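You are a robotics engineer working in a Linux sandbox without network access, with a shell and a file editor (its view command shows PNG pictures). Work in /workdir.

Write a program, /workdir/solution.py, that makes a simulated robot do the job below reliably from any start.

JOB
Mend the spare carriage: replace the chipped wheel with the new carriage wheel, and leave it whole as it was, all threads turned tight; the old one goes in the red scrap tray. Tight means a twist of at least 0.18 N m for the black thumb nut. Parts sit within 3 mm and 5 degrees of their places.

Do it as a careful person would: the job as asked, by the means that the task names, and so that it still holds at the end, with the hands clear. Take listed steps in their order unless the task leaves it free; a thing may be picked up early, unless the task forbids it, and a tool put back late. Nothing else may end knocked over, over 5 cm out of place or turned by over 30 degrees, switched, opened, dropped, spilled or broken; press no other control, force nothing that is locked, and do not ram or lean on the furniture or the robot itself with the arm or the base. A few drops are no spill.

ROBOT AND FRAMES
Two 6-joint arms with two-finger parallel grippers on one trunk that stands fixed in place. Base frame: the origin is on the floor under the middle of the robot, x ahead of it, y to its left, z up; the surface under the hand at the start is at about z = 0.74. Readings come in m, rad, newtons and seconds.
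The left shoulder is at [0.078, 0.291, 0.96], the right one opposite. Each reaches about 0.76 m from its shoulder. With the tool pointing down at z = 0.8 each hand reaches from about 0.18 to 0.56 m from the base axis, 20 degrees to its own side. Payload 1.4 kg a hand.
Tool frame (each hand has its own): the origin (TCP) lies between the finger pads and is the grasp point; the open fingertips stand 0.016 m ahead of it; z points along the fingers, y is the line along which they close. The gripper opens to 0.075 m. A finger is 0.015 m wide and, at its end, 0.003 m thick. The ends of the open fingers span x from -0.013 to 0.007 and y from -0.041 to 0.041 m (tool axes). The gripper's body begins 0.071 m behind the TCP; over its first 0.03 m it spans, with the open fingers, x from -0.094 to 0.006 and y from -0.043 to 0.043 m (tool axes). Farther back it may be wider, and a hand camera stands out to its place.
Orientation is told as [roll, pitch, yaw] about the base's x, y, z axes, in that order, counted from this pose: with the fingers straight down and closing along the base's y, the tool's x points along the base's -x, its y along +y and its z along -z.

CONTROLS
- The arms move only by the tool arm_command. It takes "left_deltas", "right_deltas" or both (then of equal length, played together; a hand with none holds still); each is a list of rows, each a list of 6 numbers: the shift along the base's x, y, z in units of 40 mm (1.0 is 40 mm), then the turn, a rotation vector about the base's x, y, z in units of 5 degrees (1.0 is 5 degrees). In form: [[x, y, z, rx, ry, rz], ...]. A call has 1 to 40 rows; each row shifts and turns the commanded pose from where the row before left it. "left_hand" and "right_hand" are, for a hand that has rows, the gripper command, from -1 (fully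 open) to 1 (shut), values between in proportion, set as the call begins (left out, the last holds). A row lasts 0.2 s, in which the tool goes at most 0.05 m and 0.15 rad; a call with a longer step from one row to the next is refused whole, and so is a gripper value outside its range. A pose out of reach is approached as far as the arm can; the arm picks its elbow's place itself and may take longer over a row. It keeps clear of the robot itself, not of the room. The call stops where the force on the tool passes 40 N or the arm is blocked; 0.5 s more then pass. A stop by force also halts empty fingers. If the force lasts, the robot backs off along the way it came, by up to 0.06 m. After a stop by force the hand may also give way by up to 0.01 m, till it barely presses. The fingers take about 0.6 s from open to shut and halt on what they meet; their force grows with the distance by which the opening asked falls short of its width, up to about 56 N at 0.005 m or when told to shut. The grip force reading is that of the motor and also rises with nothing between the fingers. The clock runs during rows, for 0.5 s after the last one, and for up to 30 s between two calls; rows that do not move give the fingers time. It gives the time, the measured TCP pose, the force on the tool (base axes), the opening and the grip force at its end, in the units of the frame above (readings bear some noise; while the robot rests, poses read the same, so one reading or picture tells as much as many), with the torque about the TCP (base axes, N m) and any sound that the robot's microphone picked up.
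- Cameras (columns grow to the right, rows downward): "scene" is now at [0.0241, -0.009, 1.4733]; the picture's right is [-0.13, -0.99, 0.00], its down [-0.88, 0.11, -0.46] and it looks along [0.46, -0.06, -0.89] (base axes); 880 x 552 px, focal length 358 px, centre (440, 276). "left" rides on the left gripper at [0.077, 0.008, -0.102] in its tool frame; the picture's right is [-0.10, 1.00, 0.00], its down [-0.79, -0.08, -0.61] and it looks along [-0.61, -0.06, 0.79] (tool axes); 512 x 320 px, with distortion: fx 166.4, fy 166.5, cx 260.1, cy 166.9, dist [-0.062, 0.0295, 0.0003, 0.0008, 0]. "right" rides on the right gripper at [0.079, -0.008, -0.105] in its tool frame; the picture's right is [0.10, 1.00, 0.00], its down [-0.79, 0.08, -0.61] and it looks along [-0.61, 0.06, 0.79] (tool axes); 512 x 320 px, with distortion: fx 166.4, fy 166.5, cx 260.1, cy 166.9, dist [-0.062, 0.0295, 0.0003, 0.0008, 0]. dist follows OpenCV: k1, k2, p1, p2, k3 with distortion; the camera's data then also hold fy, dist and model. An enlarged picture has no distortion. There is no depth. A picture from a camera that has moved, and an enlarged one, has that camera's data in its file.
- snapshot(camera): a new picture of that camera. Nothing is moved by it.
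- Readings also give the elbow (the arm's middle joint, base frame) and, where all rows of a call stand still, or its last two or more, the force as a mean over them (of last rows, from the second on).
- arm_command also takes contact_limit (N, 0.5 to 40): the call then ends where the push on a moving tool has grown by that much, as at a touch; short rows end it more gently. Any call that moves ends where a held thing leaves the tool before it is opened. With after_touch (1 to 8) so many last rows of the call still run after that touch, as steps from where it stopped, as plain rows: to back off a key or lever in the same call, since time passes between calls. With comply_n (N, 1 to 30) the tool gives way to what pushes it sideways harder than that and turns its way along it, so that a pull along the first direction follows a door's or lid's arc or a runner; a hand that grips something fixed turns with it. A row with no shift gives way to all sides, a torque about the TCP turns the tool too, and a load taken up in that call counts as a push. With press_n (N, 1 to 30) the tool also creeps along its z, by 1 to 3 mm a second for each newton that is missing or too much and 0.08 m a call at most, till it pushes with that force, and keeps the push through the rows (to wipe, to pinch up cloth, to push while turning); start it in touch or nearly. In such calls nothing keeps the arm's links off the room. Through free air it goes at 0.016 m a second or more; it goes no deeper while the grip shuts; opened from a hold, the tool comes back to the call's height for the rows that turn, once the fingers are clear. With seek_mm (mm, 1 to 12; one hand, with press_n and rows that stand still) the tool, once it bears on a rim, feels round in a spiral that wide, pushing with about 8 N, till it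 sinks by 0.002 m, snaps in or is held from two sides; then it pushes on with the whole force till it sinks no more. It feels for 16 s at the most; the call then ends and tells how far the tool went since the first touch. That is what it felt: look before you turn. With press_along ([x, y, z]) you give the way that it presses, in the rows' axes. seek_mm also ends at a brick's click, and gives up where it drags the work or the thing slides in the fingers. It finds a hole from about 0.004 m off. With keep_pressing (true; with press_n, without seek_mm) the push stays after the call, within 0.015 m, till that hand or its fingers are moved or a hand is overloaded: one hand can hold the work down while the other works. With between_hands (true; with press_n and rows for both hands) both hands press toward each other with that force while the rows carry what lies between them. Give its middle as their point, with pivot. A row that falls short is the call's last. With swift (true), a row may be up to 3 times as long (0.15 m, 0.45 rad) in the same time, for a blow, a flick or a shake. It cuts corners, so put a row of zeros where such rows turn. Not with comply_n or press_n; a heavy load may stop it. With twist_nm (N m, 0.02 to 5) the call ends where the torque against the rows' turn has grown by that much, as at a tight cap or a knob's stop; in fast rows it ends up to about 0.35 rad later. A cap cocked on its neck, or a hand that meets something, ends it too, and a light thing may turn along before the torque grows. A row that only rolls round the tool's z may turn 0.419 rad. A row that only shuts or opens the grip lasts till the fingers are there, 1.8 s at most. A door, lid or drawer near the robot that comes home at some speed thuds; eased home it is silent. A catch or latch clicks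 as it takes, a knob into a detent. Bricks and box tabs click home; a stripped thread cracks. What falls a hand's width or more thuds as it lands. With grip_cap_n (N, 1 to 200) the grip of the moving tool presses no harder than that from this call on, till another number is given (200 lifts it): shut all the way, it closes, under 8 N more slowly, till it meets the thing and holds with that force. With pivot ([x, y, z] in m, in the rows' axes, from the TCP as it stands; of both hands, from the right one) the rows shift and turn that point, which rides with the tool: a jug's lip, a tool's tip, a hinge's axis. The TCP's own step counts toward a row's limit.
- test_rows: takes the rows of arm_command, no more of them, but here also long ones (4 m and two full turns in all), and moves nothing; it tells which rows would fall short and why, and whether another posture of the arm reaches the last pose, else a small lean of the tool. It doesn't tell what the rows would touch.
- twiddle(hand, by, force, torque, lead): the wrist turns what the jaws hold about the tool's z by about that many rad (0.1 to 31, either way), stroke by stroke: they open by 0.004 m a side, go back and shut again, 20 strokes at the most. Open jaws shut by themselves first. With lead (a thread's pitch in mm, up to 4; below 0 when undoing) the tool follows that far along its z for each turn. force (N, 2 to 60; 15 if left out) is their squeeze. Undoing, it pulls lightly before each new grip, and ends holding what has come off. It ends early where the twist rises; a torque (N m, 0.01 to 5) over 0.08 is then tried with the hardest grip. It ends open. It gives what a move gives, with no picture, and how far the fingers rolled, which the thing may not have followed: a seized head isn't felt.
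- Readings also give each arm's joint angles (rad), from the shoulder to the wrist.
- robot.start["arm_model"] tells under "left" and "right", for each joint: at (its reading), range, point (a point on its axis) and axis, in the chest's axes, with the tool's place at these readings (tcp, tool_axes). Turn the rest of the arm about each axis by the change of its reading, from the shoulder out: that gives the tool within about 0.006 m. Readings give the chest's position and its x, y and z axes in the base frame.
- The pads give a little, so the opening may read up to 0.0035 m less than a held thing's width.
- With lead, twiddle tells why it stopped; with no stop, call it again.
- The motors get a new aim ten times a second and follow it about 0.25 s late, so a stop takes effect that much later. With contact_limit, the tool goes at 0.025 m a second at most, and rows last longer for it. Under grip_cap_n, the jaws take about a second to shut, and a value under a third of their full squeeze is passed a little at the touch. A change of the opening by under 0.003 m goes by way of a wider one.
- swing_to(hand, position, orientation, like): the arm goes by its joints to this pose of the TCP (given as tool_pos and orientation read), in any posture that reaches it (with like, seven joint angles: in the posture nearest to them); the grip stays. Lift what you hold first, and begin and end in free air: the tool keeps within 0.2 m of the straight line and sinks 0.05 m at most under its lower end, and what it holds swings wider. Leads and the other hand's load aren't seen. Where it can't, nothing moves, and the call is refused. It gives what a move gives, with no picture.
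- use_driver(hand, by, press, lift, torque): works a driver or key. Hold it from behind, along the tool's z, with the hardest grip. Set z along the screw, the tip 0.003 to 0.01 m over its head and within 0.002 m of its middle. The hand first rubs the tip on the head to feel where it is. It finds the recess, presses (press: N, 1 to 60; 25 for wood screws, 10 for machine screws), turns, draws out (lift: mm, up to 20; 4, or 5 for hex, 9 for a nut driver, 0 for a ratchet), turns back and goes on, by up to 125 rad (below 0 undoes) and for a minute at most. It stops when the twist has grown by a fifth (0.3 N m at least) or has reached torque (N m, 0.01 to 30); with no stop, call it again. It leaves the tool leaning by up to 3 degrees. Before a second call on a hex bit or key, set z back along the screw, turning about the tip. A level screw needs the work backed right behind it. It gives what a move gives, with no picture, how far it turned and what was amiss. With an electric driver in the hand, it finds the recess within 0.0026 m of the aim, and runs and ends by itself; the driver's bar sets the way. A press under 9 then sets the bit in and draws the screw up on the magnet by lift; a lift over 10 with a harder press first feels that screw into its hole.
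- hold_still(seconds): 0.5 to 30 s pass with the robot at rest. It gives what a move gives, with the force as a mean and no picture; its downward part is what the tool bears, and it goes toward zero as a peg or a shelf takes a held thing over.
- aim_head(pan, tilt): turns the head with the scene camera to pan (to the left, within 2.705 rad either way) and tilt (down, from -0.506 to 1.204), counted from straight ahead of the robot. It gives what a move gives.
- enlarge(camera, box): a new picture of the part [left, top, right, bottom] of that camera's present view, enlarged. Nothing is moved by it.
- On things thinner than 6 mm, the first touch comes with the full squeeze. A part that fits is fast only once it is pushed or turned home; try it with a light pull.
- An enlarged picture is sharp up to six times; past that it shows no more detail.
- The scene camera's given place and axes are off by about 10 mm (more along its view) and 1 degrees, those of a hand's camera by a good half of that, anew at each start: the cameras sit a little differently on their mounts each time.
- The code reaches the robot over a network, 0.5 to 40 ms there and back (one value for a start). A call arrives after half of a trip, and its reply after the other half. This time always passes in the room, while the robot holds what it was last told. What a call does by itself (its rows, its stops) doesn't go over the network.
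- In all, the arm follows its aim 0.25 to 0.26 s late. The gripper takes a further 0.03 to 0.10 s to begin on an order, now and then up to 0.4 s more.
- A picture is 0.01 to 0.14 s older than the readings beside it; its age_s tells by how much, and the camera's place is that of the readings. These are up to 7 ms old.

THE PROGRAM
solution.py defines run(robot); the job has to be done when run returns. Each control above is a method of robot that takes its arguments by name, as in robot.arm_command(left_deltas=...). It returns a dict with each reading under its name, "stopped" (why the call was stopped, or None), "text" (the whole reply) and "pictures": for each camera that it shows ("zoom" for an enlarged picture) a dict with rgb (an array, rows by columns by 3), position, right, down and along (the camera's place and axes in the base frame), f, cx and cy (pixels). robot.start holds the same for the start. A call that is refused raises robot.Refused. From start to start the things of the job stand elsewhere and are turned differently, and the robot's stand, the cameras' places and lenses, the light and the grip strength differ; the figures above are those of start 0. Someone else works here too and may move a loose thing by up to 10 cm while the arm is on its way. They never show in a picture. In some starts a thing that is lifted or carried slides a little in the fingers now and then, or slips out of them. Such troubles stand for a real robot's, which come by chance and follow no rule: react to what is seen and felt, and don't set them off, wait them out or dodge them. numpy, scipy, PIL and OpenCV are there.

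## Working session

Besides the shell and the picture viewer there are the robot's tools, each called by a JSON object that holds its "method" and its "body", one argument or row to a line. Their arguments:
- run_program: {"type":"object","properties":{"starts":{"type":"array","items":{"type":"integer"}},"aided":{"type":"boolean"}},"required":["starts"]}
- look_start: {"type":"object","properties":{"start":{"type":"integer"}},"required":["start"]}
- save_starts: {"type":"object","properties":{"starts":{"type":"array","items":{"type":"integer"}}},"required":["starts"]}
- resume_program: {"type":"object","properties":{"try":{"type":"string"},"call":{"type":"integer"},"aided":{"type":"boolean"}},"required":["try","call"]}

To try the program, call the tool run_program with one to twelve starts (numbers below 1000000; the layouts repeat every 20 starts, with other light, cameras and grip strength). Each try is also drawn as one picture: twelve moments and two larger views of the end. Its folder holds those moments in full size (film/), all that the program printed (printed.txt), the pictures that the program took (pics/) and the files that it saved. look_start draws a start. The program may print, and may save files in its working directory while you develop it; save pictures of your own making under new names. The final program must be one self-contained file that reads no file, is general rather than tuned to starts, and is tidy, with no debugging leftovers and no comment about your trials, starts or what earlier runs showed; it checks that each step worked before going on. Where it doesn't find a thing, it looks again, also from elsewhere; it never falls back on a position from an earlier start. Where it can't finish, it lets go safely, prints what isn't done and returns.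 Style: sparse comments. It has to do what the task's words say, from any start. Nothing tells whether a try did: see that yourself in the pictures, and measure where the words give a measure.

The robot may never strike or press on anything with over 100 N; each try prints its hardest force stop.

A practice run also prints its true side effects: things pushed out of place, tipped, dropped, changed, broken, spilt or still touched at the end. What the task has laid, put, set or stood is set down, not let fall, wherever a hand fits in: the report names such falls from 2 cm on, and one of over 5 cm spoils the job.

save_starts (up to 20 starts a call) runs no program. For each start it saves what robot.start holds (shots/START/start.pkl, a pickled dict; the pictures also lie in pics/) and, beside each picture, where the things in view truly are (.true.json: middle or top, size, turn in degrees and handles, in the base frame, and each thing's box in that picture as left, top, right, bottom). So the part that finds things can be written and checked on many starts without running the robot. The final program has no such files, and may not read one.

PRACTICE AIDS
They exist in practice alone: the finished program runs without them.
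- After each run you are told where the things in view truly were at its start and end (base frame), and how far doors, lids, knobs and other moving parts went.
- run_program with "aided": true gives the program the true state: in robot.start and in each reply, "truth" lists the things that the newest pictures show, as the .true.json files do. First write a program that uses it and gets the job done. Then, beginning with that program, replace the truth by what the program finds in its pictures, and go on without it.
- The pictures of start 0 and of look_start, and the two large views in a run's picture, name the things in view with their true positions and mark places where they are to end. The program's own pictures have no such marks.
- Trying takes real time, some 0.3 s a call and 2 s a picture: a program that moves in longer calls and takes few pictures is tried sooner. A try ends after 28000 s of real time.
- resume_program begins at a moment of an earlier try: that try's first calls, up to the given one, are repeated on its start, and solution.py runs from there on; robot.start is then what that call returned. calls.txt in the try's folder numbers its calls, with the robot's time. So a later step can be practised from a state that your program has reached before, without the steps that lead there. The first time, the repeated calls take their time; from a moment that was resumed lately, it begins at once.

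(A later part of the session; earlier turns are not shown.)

View /workdir/runs/023_start73/film.png

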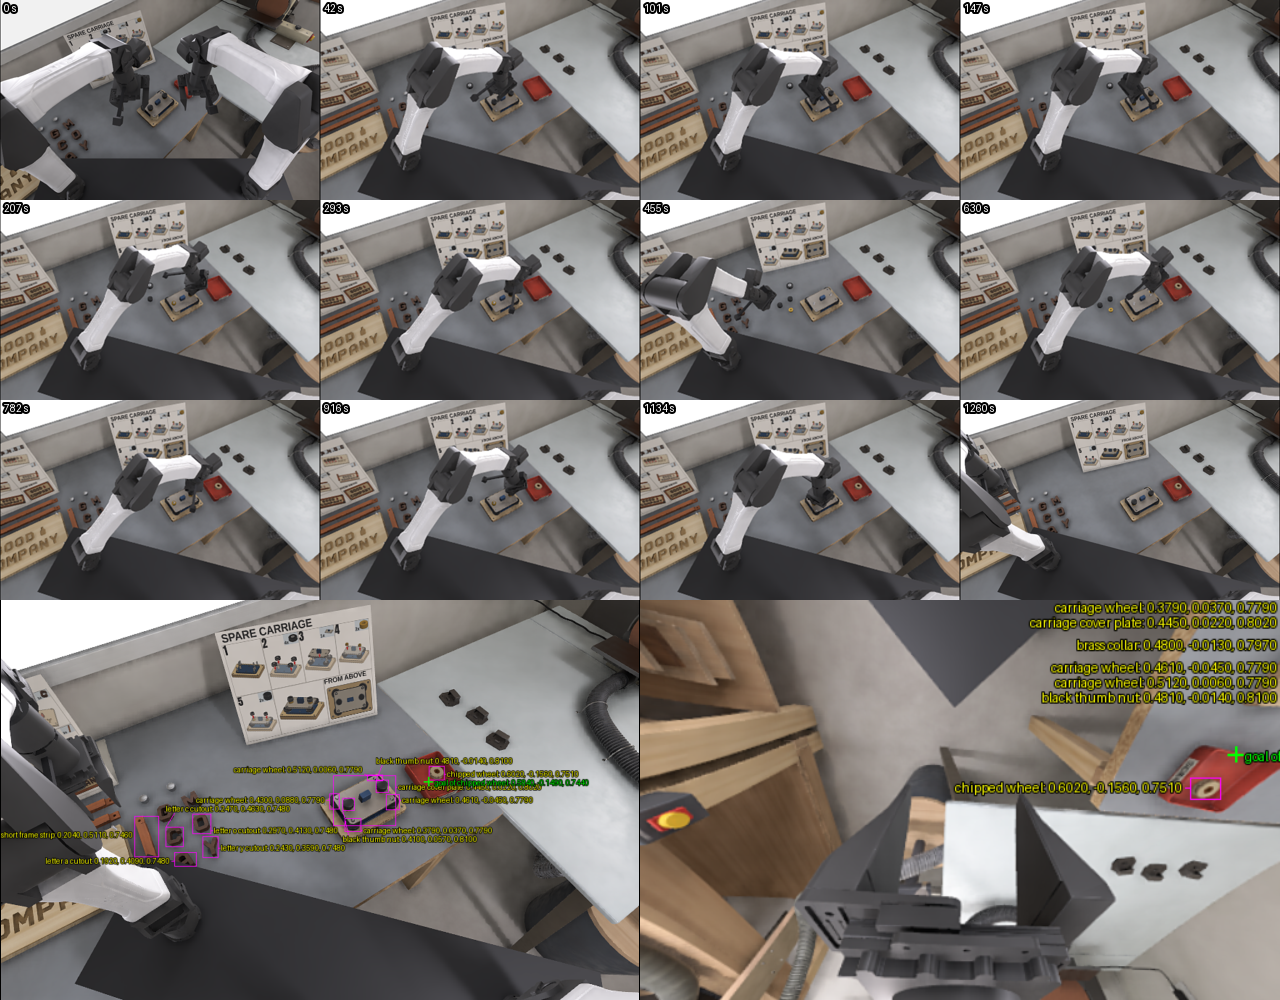

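{"method": "run_program", "body": {
  "starts": [82,83,84,87,88,89,90,91]
}}

```text
start 82: the program ran to its end; ended at 1076 s after 479 calls; force stops 0; side effects: none; picture: runs/024_start82/film.png
truly, at the start (base frame, m): carriage wheel middle [0.36, 0.083, 0.747], turned -167.0 degrees; carriage wheel middle [0.496, 0.061, 0.779], turned -45.0 degrees; carriage wheel middle [0.465, 0.194, 0.779], turned -45.0 degrees; carriage cover plate middle [0.481, 0.127, 0.802], turned -45.0 degrees; black thumb nut middle [0.445, 0.163, 0.81], turned -45.0 degrees; black thumb nut middle [0.516, 0.092, 0.81], turned -45.0 degrees; chipped wheel middle [0.414, 0.143, 0.779], turned -45.0 degrees; red scrap tray top [0.566, 0.308, 0.744], turned -31.0 degrees; letter y cutout middle [0.278, 0.465, 0.748], turned -51.0 degrees; letter o cutout middle [0.332, 0.519, 0.748], turned -50.0 degrees; letter a cutout middle [0.228, 0.515, 0.748], turned -35.0 degrees; red scrap tray middle [0.566, 0.308, 0.755], turned -31.0 degrees; letter c cutout middle [0.282, 0.569, 0.748], turned -57.0 degrees; letter m cutout middle [0.387, 0.574, 0.748], turned -41.0 degrees; short frame strip middle [0.239, 0.617, 0.746], turned 45.0 degrees; letter g cutout middle [0.336, 0.624, 0.748], turned -54.0 degrees
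truly, at the end (base frame, m): carriage wheel middle [0.414, 0.143, 0.779], turned -128.0 degrees; carriage wheel middle [0.496, 0.061, 0.779], turned -45.0 degrees; carriage wheel middle [0.465, 0.194, 0.779], turned -45.0 degrees; carriage cover plate middle [0.481, 0.127, 0.802], turned -45.0 degrees; brass collar middle [0.446, 0.164, 0.797], turned -46.0 degrees; black thumb nut middle [0.445, 0.163, 0.81], turned -58.0 degrees; black thumb nut middle [0.516, 0.092, 0.81], turned -41.0 degrees; chipped wheel middle [0.569, 0.31, 0.751], turned -44.0 degrees; red scrap tray top [0.566, 0.308, 0.744], turned -31.0 degrees; letter a cutout middle [0.228, 0.515, 0.748], turned -35.0 degrees; letter y cutout middle [0.278, 0.465, 0.748], turned -51.0 degrees; letter c cutout middle [0.282, 0.569, 0.748], turned -57.0 degrees; letter o cutout middle [0.332, 0.519, 0.748], turned -50.0 degrees; short frame strip middle [0.239, 0.617, 0.746], turned 45.0 degrees; letter g cutout middle [0.336, 0.624, 0.748], turned -54.0 degrees; letter m cutout middle [0.387, 0.574, 0.748], turned -41.0 degrees

start 83: the program ran to its end; ended at 1007 s after 448 calls; force stops 0; side effects: none; picture: runs/024_start83/film.png
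truly, at the start (base frame, m): carriage wheel middle [0.326, 0.105, 0.747], turned -69.0 degrees; carriage wheel middle [0.496, 0.061, 0.779], turned -45.0 degrees; carriage wheel middle [0.547, 0.112, 0.779], turned -45.0 degrees; carriage wheel middle [0.465, 0.194, 0.779], turned -45.0 degrees; carriage cover plate middle [0.481, 0.127, 0.802], turned -45.0 degrees; black thumb nut middle [0.445, 0.163, 0.81], turned -45.0 degrees; black thumb nut middle [0.516, 0.092, 0.81], turned -45.0 degrees; chipped wheel middle [0.414, 0.143, 0.779], turned -45.0 degrees; red scrap tray top [0.644, 0.052, 0.744], turned -24.0 degrees; letter y cutout middle [0.278, 0.465, 0.748], turned -51.0 degrees; letter o cutout middle [0.332, 0.519, 0.748], turned -50.0 degrees; letter a cutout middle [0.228, 0.515, 0.748], turned -35.0 degrees; letter c cutout middle [0.282, 0.569, 0.748], turned -57.0 degrees; letter m cutout middle [0.387, 0.574, 0.748], turned -41.0 degrees; leaflet middle [0.695, 0.371, 0.873], turned -49.0 degrees; letter g cutout middle [0.336, 0.624, 0.748], turned -54.0 degrees
truly, at the end (base frame, m): carriage wheel middle [0.414, 0.143, 0.779], turned -15.0 degrees; carriage wheel middle [0.496, 0.061, 0.779], turned -45.0 degrees; carriage wheel middle [0.547, 0.112, 0.779], turned -45.0 degrees; carriage wheel middle [0.465, 0.194, 0.779], turned -45.0 degrees; carriage cover plate middle [0.48, 0.127, 0.802], turned -45.0 degrees; brass collar middle [0.445, 0.163, 0.797], turned -46.0 degrees; black thumb nut middle [0.445, 0.163, 0.81], turned -52.0 degrees; black thumb nut middle [0.516, 0.092, 0.81], turned -45.0 degrees; chipped wheel middle [0.65, 0.045, 0.751], turned -179.0 degrees; red scrap tray top [0.642, 0.053, 0.744], turned -24.0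 degrees; letter a cutout middle [0.228, 0.515, 0.748], turned -35.0 degrees; letter y cutout middle [0.278, 0.465, 0.748], turned -51.0 degrees; letter c cutout middle [0.282, 0.569, 0.748], turned -57.0 degrees; letter o cutout middle [0.332, 0.519, 0.748], turned -50.0 degrees; short frame strip middle [0.239, 0.617, 0.746], turned 45.0 degrees; letter g cutout middle [0.336, 0.624, 0.748], turned -54.0 degrees

start 84: the program ran to its end; ended at 1022 s after 448 calls; force stops 0; side effects: none; picture: runs/024_start84/film.png
truly, at the start (base frame, m): carriage wheel middle [0.298, 0.206, 0.747], turned -44.0 degrees; carriage wheel middle [0.426, -0.01, 0.779], turned -45.0 degrees; carriage wheel middle [0.477, 0.041, 0.779], turned -45.0 degrees; carriage wheel middle [0.395, 0.123, 0.779], turned -45.0 degrees; carriage cover plate middle [0.41, 0.057, 0.802], turned -45.0 degrees; black thumb nut middle [0.375, 0.092, 0.81], turned -45.0 degrees; black thumb nut middle [0.445, 0.021, 0.81], turned -45.0 degrees; chipped wheel middle [0.344, 0.072, 0.779], turned -45.0 degrees; red scrap tray top [0.564, -0.027, 0.744], turned -40.0 degrees; letter y cutout middle [0.207, 0.394, 0.748], turned -51.0 degrees; letter o cutout middle [0.262, 0.448, 0.748], turned -50.0 degrees; leaflet middle [0.591, 0.393, 0.873], turned -61.0 degrees; red scrap tray middle [0.564, -0.027, 0.755], turned -40.0 degrees; letter m cutout middle [0.316, 0.503, 0.748], turned -41.0 degrees; letter a cutout middle [0.157, 0.444, 0.748], turned -35.0 degrees; letter c cutout middle [0.211, 0.499, 0.748], turned -57.0 degrees
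truly, at the end (base frame, m): carriage wheel middle [0.344, 0.072, 0.779], turned 10.0 degrees; carriage wheel middle [0.426, -0.01, 0.779], turned -45.0 degrees; carriage wheel middle [0.477, 0.041, 0.779], turned -45.0 degrees; carriage wheel middle [0.395, 0.123, 0.779], turned -45.0 degrees; carriage cover plate middle [0.41, 0.057, 0.802], turned -45.0 degrees; brass collar middle [0.374, 0.092, 0.797], turned -44.0 degrees; black thumb nut middle [0.375, 0.092, 0.81], turned -67.0 degrees; black thumb nut middle [0.445, 0.021, 0.81], turned -59.0 degrees; chipped wheel middle [0.561, -0.023, 0.751], turned -80.0 degrees; red scrap tray top [0.564, -0.027, 0.744], turned -40.0 degrees; letter c cutout middle [0.211, 0.499, 0.748], turned -57.0 degrees; letter o cutout middle [0.262, 0.448, 0.748], turned -50.0 degrees; letter a cutout middle [0.157, 0.444, 0.748], turned -35.0 degrees; letter y cutout middle [0.207, 0.394, 0.748], turned -51.0 degrees; short frame strip middle [0.168, 0.546, 0.746], turned 45.0 degrees; letter g cutout middle [0.266, 0.553, 0.748], turned -54.0 degrees
thumb nut: stopped in row 7 (left hand): the held thing left the tool; the commanded pose is now the measured one

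start 87: the program ran to its end; ended at 999 s after 429 calls; force stops 0; side effects: none; picture: runs/024_start87/film.png
truly, at the start (base frame, m): carriage wheel middle [0.487, 0.193, 0.747], turned 114.0 degrees; carriage wheel middle [0.426, -0.01, 0.779], turned -45.0 degrees; carriage wheel middle [0.477, 0.041, 0.779], turned -45.0 degrees; carriage wheel middle [0.395, 0.123, 0.779], turned -45.0 degrees; carriage cover plate middle [0.41, 0.057, 0.802], turned -45.0 degrees; black thumb nut middle [0.375, 0.092, 0.81], turned -45.0 degrees; black thumb nut middle [0.445, 0.021, 0.81], turned -45.0 degrees; chipped wheel middle [0.344, 0.072, 0.779], turned -45.0 degrees; red scrap tray top [0.61, -0.019, 0.744], turned -40.0 degrees; letter y cutout middle [0.207, 0.394, 0.748], turned -51.0 degrees; letter o cutout middle [0.262, 0.448, 0.748], turned -50.0 degrees; letter a cutout middle [0.157, 0.444, 0.748], turned -35.0 degrees; red scrap tray middle [0.61, -0.019, 0.755], turned -40.0 degrees; letter m cutout middle [0.316, 0.503, 0.748], turned -41.0 degrees; letter c cutout middle [0.211, 0.499, 0.748], turned -57.0 degrees
truly, at the end (base frame, m): carriage wheel middle [0.343, 0.072, 0.779], turned 131.0 degrees; carriage wheel middle [0.426, -0.01, 0.779], turned -45.0 degrees; carriage wheel middle [0.477, 0.041, 0.779], turned -45.0 degrees; carriage wheel middle [0.395, 0.123, 0.779], turned -45.0 degrees; carriage cover plate middle [0.41, 0.057, 0.802], turned -45.0 degrees; brass collar middle [0.374, 0.093, 0.797], turned -43.0 degrees; black thumb nut middle [0.375, 0.092, 0.81], turned -58.0 degrees; black thumb nut middle [0.445, 0.021, 0.81], turned -57.0 degrees; chipped wheel middle [0.61, -0.024, 0.751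], turned -96.0 degrees; red scrap tray top [0.61, -0.019, 0.744], turned -40.0 degrees; letter c cutout middle [0.211, 0.499, 0.748], turned -57.0 degrees; letter o cutout middle [0.262, 0.448, 0.748], turned -50.0 degrees; letter a cutout middle [0.157, 0.444, 0.748], turned -35.0 degrees; letter y cutout middle [0.207, 0.394, 0.748], turned -51.0 degrees; short frame strip middle [0.168, 0.546, 0.746], turned 45.0 degrees; letter g cutout middle [0.266, 0.553, 0.748], turned -54.0 degrees

start 88: the program ran to its end; ended at 999 s after 439 calls; force stops 0; side effects: none; picture: runs/024_start88/film.png
truly, at the start (base frame, m): carriage wheel middle [0.512, 0.232, 0.747], turned 69.0 degrees; carriage wheel middle [0.461, 0.026, 0.779], turned -45.0 degrees; carriage wheel middle [0.43, 0.158, 0.779], turned -45.0 degrees; carriage cover plate middle [0.445, 0.092, 0.802], turned -45.0 degrees; black thumb nut middle [0.41, 0.127, 0.81], turned -45.0 degrees; black thumb nut middle [0.481, 0.057, 0.81], turned -45.0 degrees; chipped wheel middle [0.379, 0.108, 0.779], turned -45.0 degrees; red scrap tray top [0.655, 0.023, 0.744], turned -52.0 degrees; letter y cutout middle [0.242, 0.429, 0.748], turned -51.0 degrees; letter o cutout middle [0.297, 0.484, 0.748], turned -50.0 degrees; letter a cutout middle [0.192, 0.479, 0.748], turned -35.0 degrees; letter m cutout middle [0.351, 0.538, 0.748], turned -41.0 degrees; letter c cutout middle [0.247, 0.534, 0.748], turned -57.0 degrees; letter g cutout middle [0.301, 0.588, 0.748], turned -54.0 degrees; short frame strip middle [0.204, 0.581, 0.746], turned 45.0 degrees; leaflet middle [0.734, 0.34, 0.873], turned -44.0 degrees
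truly, at the end (base frame, m): carriage wheel middle [0.379, 0.108, 0.779], turned 74.0 degrees; carriage wheel middle [0.461, 0.026, 0.779], turned -45.0 degrees; carriage wheel middle [0.43, 0.158, 0.779], turned -45.0 degrees; carriage cover plate middle [0.445, 0.092, 0.802], turned -45.0 degrees; brass collar middle [0.41, 0.128, 0.797], turned -45.0 degrees; black thumb nut middle [0.41, 0.127, 0.81], turned -56.0 degrees; black thumb nut middle [0.481, 0.057, 0.81], turned -48.0 degrees; chipped wheel middle [0.669, 0.021, 0.751], turned -158.0 degrees; red scrap tray top [0.655, 0.023, 0.744], turned -52.0 degrees; letter a cutout middle [0.192, 0.479, 0.748], turned -35.0 degrees; letter y cutout middle [0.242, 0.429, 0.748], turned -51.0 degrees; letter c cutout middle [0.247, 0.534, 0.748], turned -57.0 degrees; letter o cutout middle [0.297, 0.484, 0.748], turned -50.0 degrees; short frame strip middle [0.204, 0.581, 0.746], turned 45.0 degrees; letter g cutout middle [0.301, 0.588, 0.748], turned -54.0 degrees; letter m cutout middle [0.351, 0.538, 0.748], turned -41.0 degrees

start 89: the program ran to its end; ended at 1043 s after 470 calls; force stops 0; side effects: none; picture: runs/024_start89/film.png
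truly, at the start (base frame, m): carriage wheel middle [0.343, -0.082, 0.747], turned 44.0 degrees; carriage wheel middle [0.461, -0.045, 0.779], turned -45.0 degrees; carriage wheel middle [0.512, 0.006, 0.779], turned -45.0 degrees; carriage wheel middle [0.43, 0.088, 0.779], turned -45.0 degrees; carriage cover plate middle [0.445, 0.021, 0.802], turned -45.0 degrees; black thumb nut middle [0.41, 0.057, 0.81], turned -45.0 degrees; black thumb nut middle [0.481, -0.014, 0.81], turned -45.0 degrees; chipped wheel middle [0.379, 0.037, 0.779], turned -45.0 degrees; red scrap tray top [0.585, 0.078, 0.744], turned 41.0 degrees; letter y cutout middle [0.243, 0.359, 0.748], turned -51.0 degrees; red scrap tray middle [0.585, 0.078, 0.755], turned 41.0 degrees; letter o cutout middle [0.297, 0.413, 0.748], turned -50.0 degrees; leaflet middle [0.604, 0.328, 0.873], turned -50.0 degrees; letter a cutout middle [0.192, 0.409, 0.748], turned -35.0 degrees; letter c cutout middle [0.247, 0.463, 0.748], turned -57.0 degrees; letter m cutout middle [0.351, 0.467, 0.748], turned -41.0 degrees
truly, at the end (base frame, m): carriage wheel middle [0.379, 0.037, 0.779], turned 99.0 degrees; carriage wheel middle [0.461, -0.045, 0.779], turned -45.0 degrees; carriage wheel middle [0.512, 0.006, 0.779], turned -45.0 degrees; carriage wheel middle [0.43, 0.088, 0.779], turned -45.0 degrees; carriage cover plate middle [0.445, 0.021, 0.802], turned -45.0 degrees; brass collar middle [0.41, 0.057, 0.797], turned -42.0 degrees; brass collar middle [0.48, -0.014, 0.797], turned -29.0 degrees; black thumb nut middle [0.41, 0.057, 0.81], turned -57.0 degrees; black thumb nut middle [0.481, -0.014, 0.81], turned -71.0 degrees; chipped wheel middle [0.591, 0.076, 0.751], turned -68.0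 degrees; red scrap tray top [0.585, 0.078, 0.744], turned 41.0 degrees; letter c cutout middle [0.247, 0.463, 0.748], turned -57.0 degrees; short frame strip middle [0.204, 0.511, 0.746], turned 45.0 degrees; letter a cutout middle [0.192, 0.409, 0.748], turned -35.0 degrees; letter o cutout middle [0.297, 0.413, 0.748], turned -50.0 degrees; letter g cutout middle [0.301, 0.518, 0.748], turned -54.0 degrees

start 90: the program ran to its end; ended at 1072 s after 473 calls; force stops 0; side effects: none; picture: runs/024_start90/film.png
truly, at the start (base frame, m): carriage wheel middle [0.332, 0.212, 0.747], turned 40.0 degrees; carriage wheel middle [0.461, 0.025, 0.779], turned -45.0 degrees; carriage wheel middle [0.512, 0.076, 0.779], turned -45.0 degrees; carriage wheel middle [0.43, 0.158, 0.779], turned -45.0 degrees; carriage cover plate middle [0.445, 0.092, 0.802], turned -45.0 degrees; black thumb nut middle [0.41, 0.127, 0.81], turned -45.0 degrees; black thumb nut middle [0.481, 0.057, 0.81], turned -45.0 degrees; chipped wheel middle [0.379, 0.107, 0.779], turned -45.0 degrees; red scrap tray top [0.591, -0.052, 0.744], turned -46.0 degrees; letter y cutout middle [0.243, 0.429, 0.748], turned -51.0 degrees; letter o cutout middle [0.297, 0.484, 0.748], turned -50.0 degrees; letter a cutout middle [0.192, 0.479, 0.748], turned -35.0 degrees; letter m cutout middle [0.351, 0.538, 0.748], turned -41.0 degrees; letter c cutout middle [0.247, 0.534, 0.748], turned -57.0 degrees; leaflet middle [0.691, 0.302, 0.873], turned -37.0 degrees; letter g cutout middle [0.301, 0.588, 0.748], turned -54.0 degrees
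truly, at the end (base frame, m): carriage wheel middle [0.379, 0.108, 0.779], turned 54.0 degrees; carriage wheel middle [0.461, 0.025, 0.779], turned -45.0 degrees; carriage wheel middle [0.512, 0.076, 0.779], turned -45.0 degrees; carriage wheel middle [0.43, 0.158, 0.779], turned -45.0 degrees; carriage cover plate middle [0.446, 0.091, 0.802], turned -45.0 degrees; brass collar middle [0.41, 0.127, 0.797], turned -45.0 degrees; black thumb nut middle [0.41, 0.127, 0.81], turned -58.0 degrees; black thumb nut middle [0.481, 0.057, 0.81], turned -45.0 degrees; chipped wheel middle [0.599, -0.06, 0.751], turned 13.0 degrees; red scrap tray top [0.59, -0.052, 0.744], turned -45.0 degrees; letter a cutout middle [0.192, 0.479, 0.748], turned -35.0 degrees; letter y cutout middle [0.243, 0.429, 0.748], turned -51.0 degrees; letter c cutout middle [0.247, 0.534, 0.748], turned -57.0 degrees; letter o cutout middle [0.297, 0.484, 0.748], turned -50.0 degrees; short frame strip middle [0.204, 0.581, 0.746], turned 45.0 degrees; letter g cutout middle [0.301, 0.588, 0.748], turned -54.0 degrees

start 91: the program ran to its end; ended at 1051 s after 468 calls; force stops 0; side effects: none; picture: runs/024_start91/film.png
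truly, at the start (base frame, m): carriage wheel middle [0.501, 0.233, 0.747], turned -14.0 degrees; carriage wheel middle [0.461, -0.045, 0.779], turned -45.0 degrees; carriage wheel middle [0.512, 0.006, 0.779], turned -45.0 degrees; carriage wheel middle [0.43, 0.088, 0.779], turned -45.0 degrees; carriage cover plate middle [0.445, 0.021, 0.802], turned -45.0 degrees; black thumb nut middle [0.41, 0.057, 0.81], turned -45.0 degrees; black thumb nut middle [0.481, -0.014, 0.81], turned -45.0 degrees; chipped wheel middle [0.379, 0.037, 0.779], turned -45.0 degrees; red scrap tray top [0.588, -0.114, 0.744], turned -39.0 degrees; letter y cutout middle [0.242, 0.359, 0.748], turned -51.0 degrees; letter o cutout middle [0.297, 0.413, 0.748], turned -50.0 degrees; letter a cutout middle [0.192, 0.409, 0.748], turned -35.0 degrees; red scrap tray middle [0.588, -0.114, 0.755], turned -39.0 degrees; letter c cutout middle [0.247, 0.463, 0.748], turned -57.0 degrees; letter m cutout middle [0.351, 0.467, 0.748], turned -41.0 degrees; letter g cutout middle [0.301, 0.518, 0.748], turned -54.0 degrees
truly, at the end (base frame, m): carriage wheel middle [0.379, 0.037, 0.779], turned -2.0 degrees; carriage wheel middle [0.461, -0.045, 0.779], turned -45.0 degrees; carriage wheel middle [0.512, 0.006, 0.779], turned -45.0 degrees; carriage wheel middle [0.43, 0.088, 0.779], turned -45.0 degrees; carriage cover plate middle [0.445, 0.022, 0.802], turned -45.0 degrees; brass collar middle [0.409, 0.057, 0.797], turned -43.0 degrees; brass collar middle [0.481, -0.014, 0.797], turned -40.0 degrees; black thumb nut middle [0.41, 0.057, 0.81], turned -58.0 degrees; black thumb nut middle [0.481, -0.014, 0.81], turned -103.0 degrees; chipped wheel middle [0.599, -0.122, 0.751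], turned 173.0 degrees; red scrap tray top [0.587, -0.113, 0.744], turned -39.0 degrees; letter a cutout middle [0.192, 0.409, 0.748], turned -35.0 degrees; letter c cutout middle [0.247, 0.463, 0.748], turned -57.0 degrees; short frame strip middle [0.204, 0.511, 0.746], turned 45.0 degrees; letter y cutout middle [0.242, 0.359, 0.748], turned -51.0 degrees; letter o cutout middle [0.297, 0.413, 0.748], turned -50.0 degrees
```

```bash
cd /workdir && for d in runs/023_* runs/024_*; do echo "== $d"; cat $d/printed.txt | head -8; done; md5sum solution.py
```

```text
== runs/023_start72
== runs/023_start73
thumb nut: the fingers lost the nut
== runs/023_start74
== runs/023_start75
collar: stopped in row 13 (left hand): the held thing left the tool; the commanded pose is now the measured one
chipped wheel: stopped in row 9 (left hand): the held thing left the tool; the commanded pose is now the measured one
== runs/023_start76
== runs/023_start77
collar: the collar has moved
== runs/023_start78
== runs/023_start79
== runs/023_start80
== runs/023_start81
== runs/023_start85
thumb nut: the thumb nut has moved
== runs/023_start86
== runs/024_start82
== runs/024_start83
== runs/024_start84
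thumb nut: stopped in row 7 (left hand): the held thing left the tool; the commanded pose is now the measured one
== runs/024_start87
== runs/024_start88
== runs/024_start89
== runs/024_start90
== runs/024_start91
616dddba55779ef37ed720c20f8619a2  solution.py
```

View /workdir/runs/024_start84/film.png

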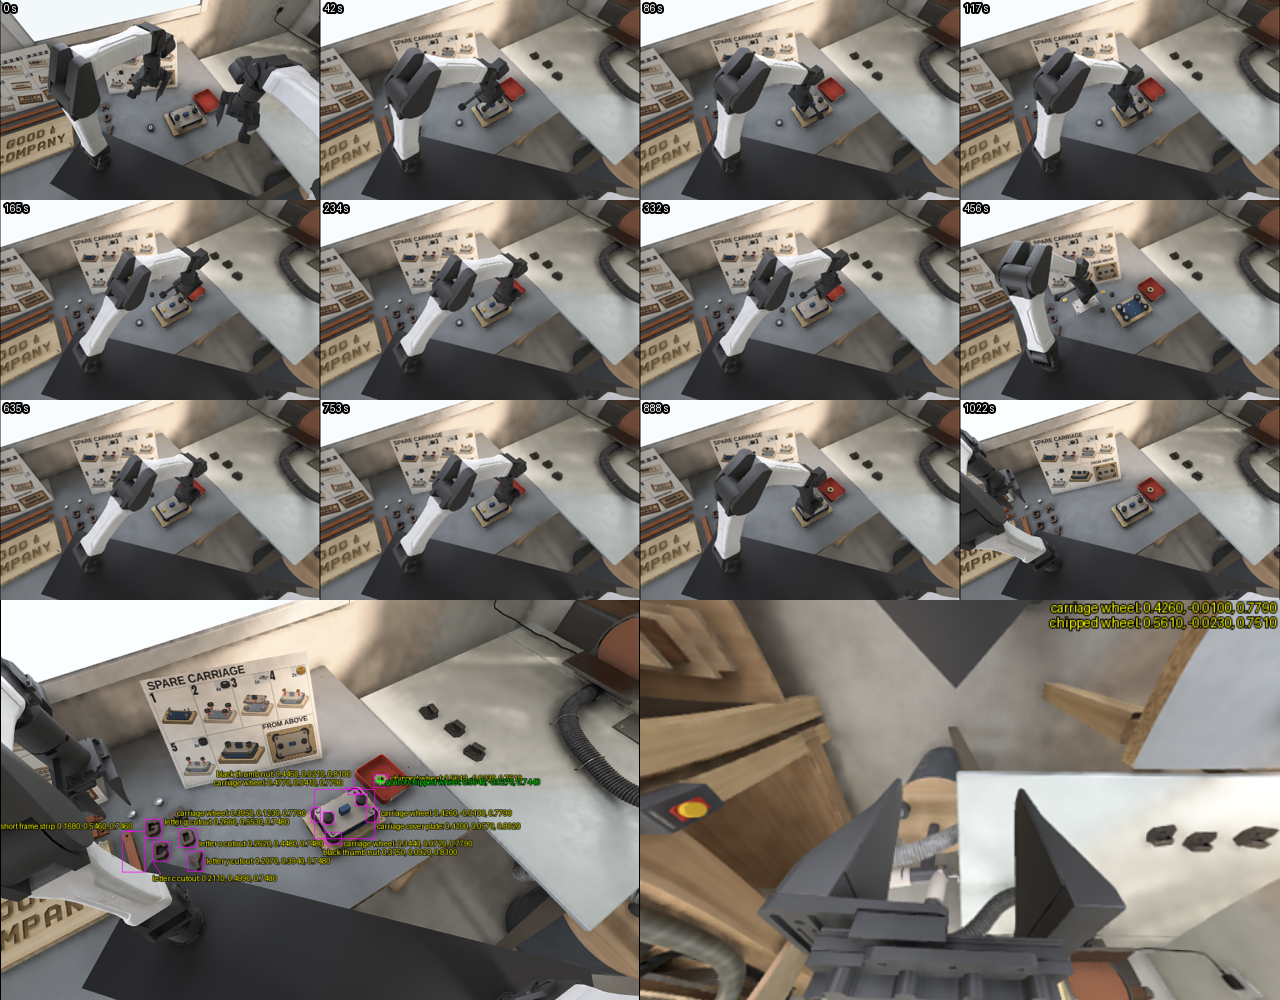

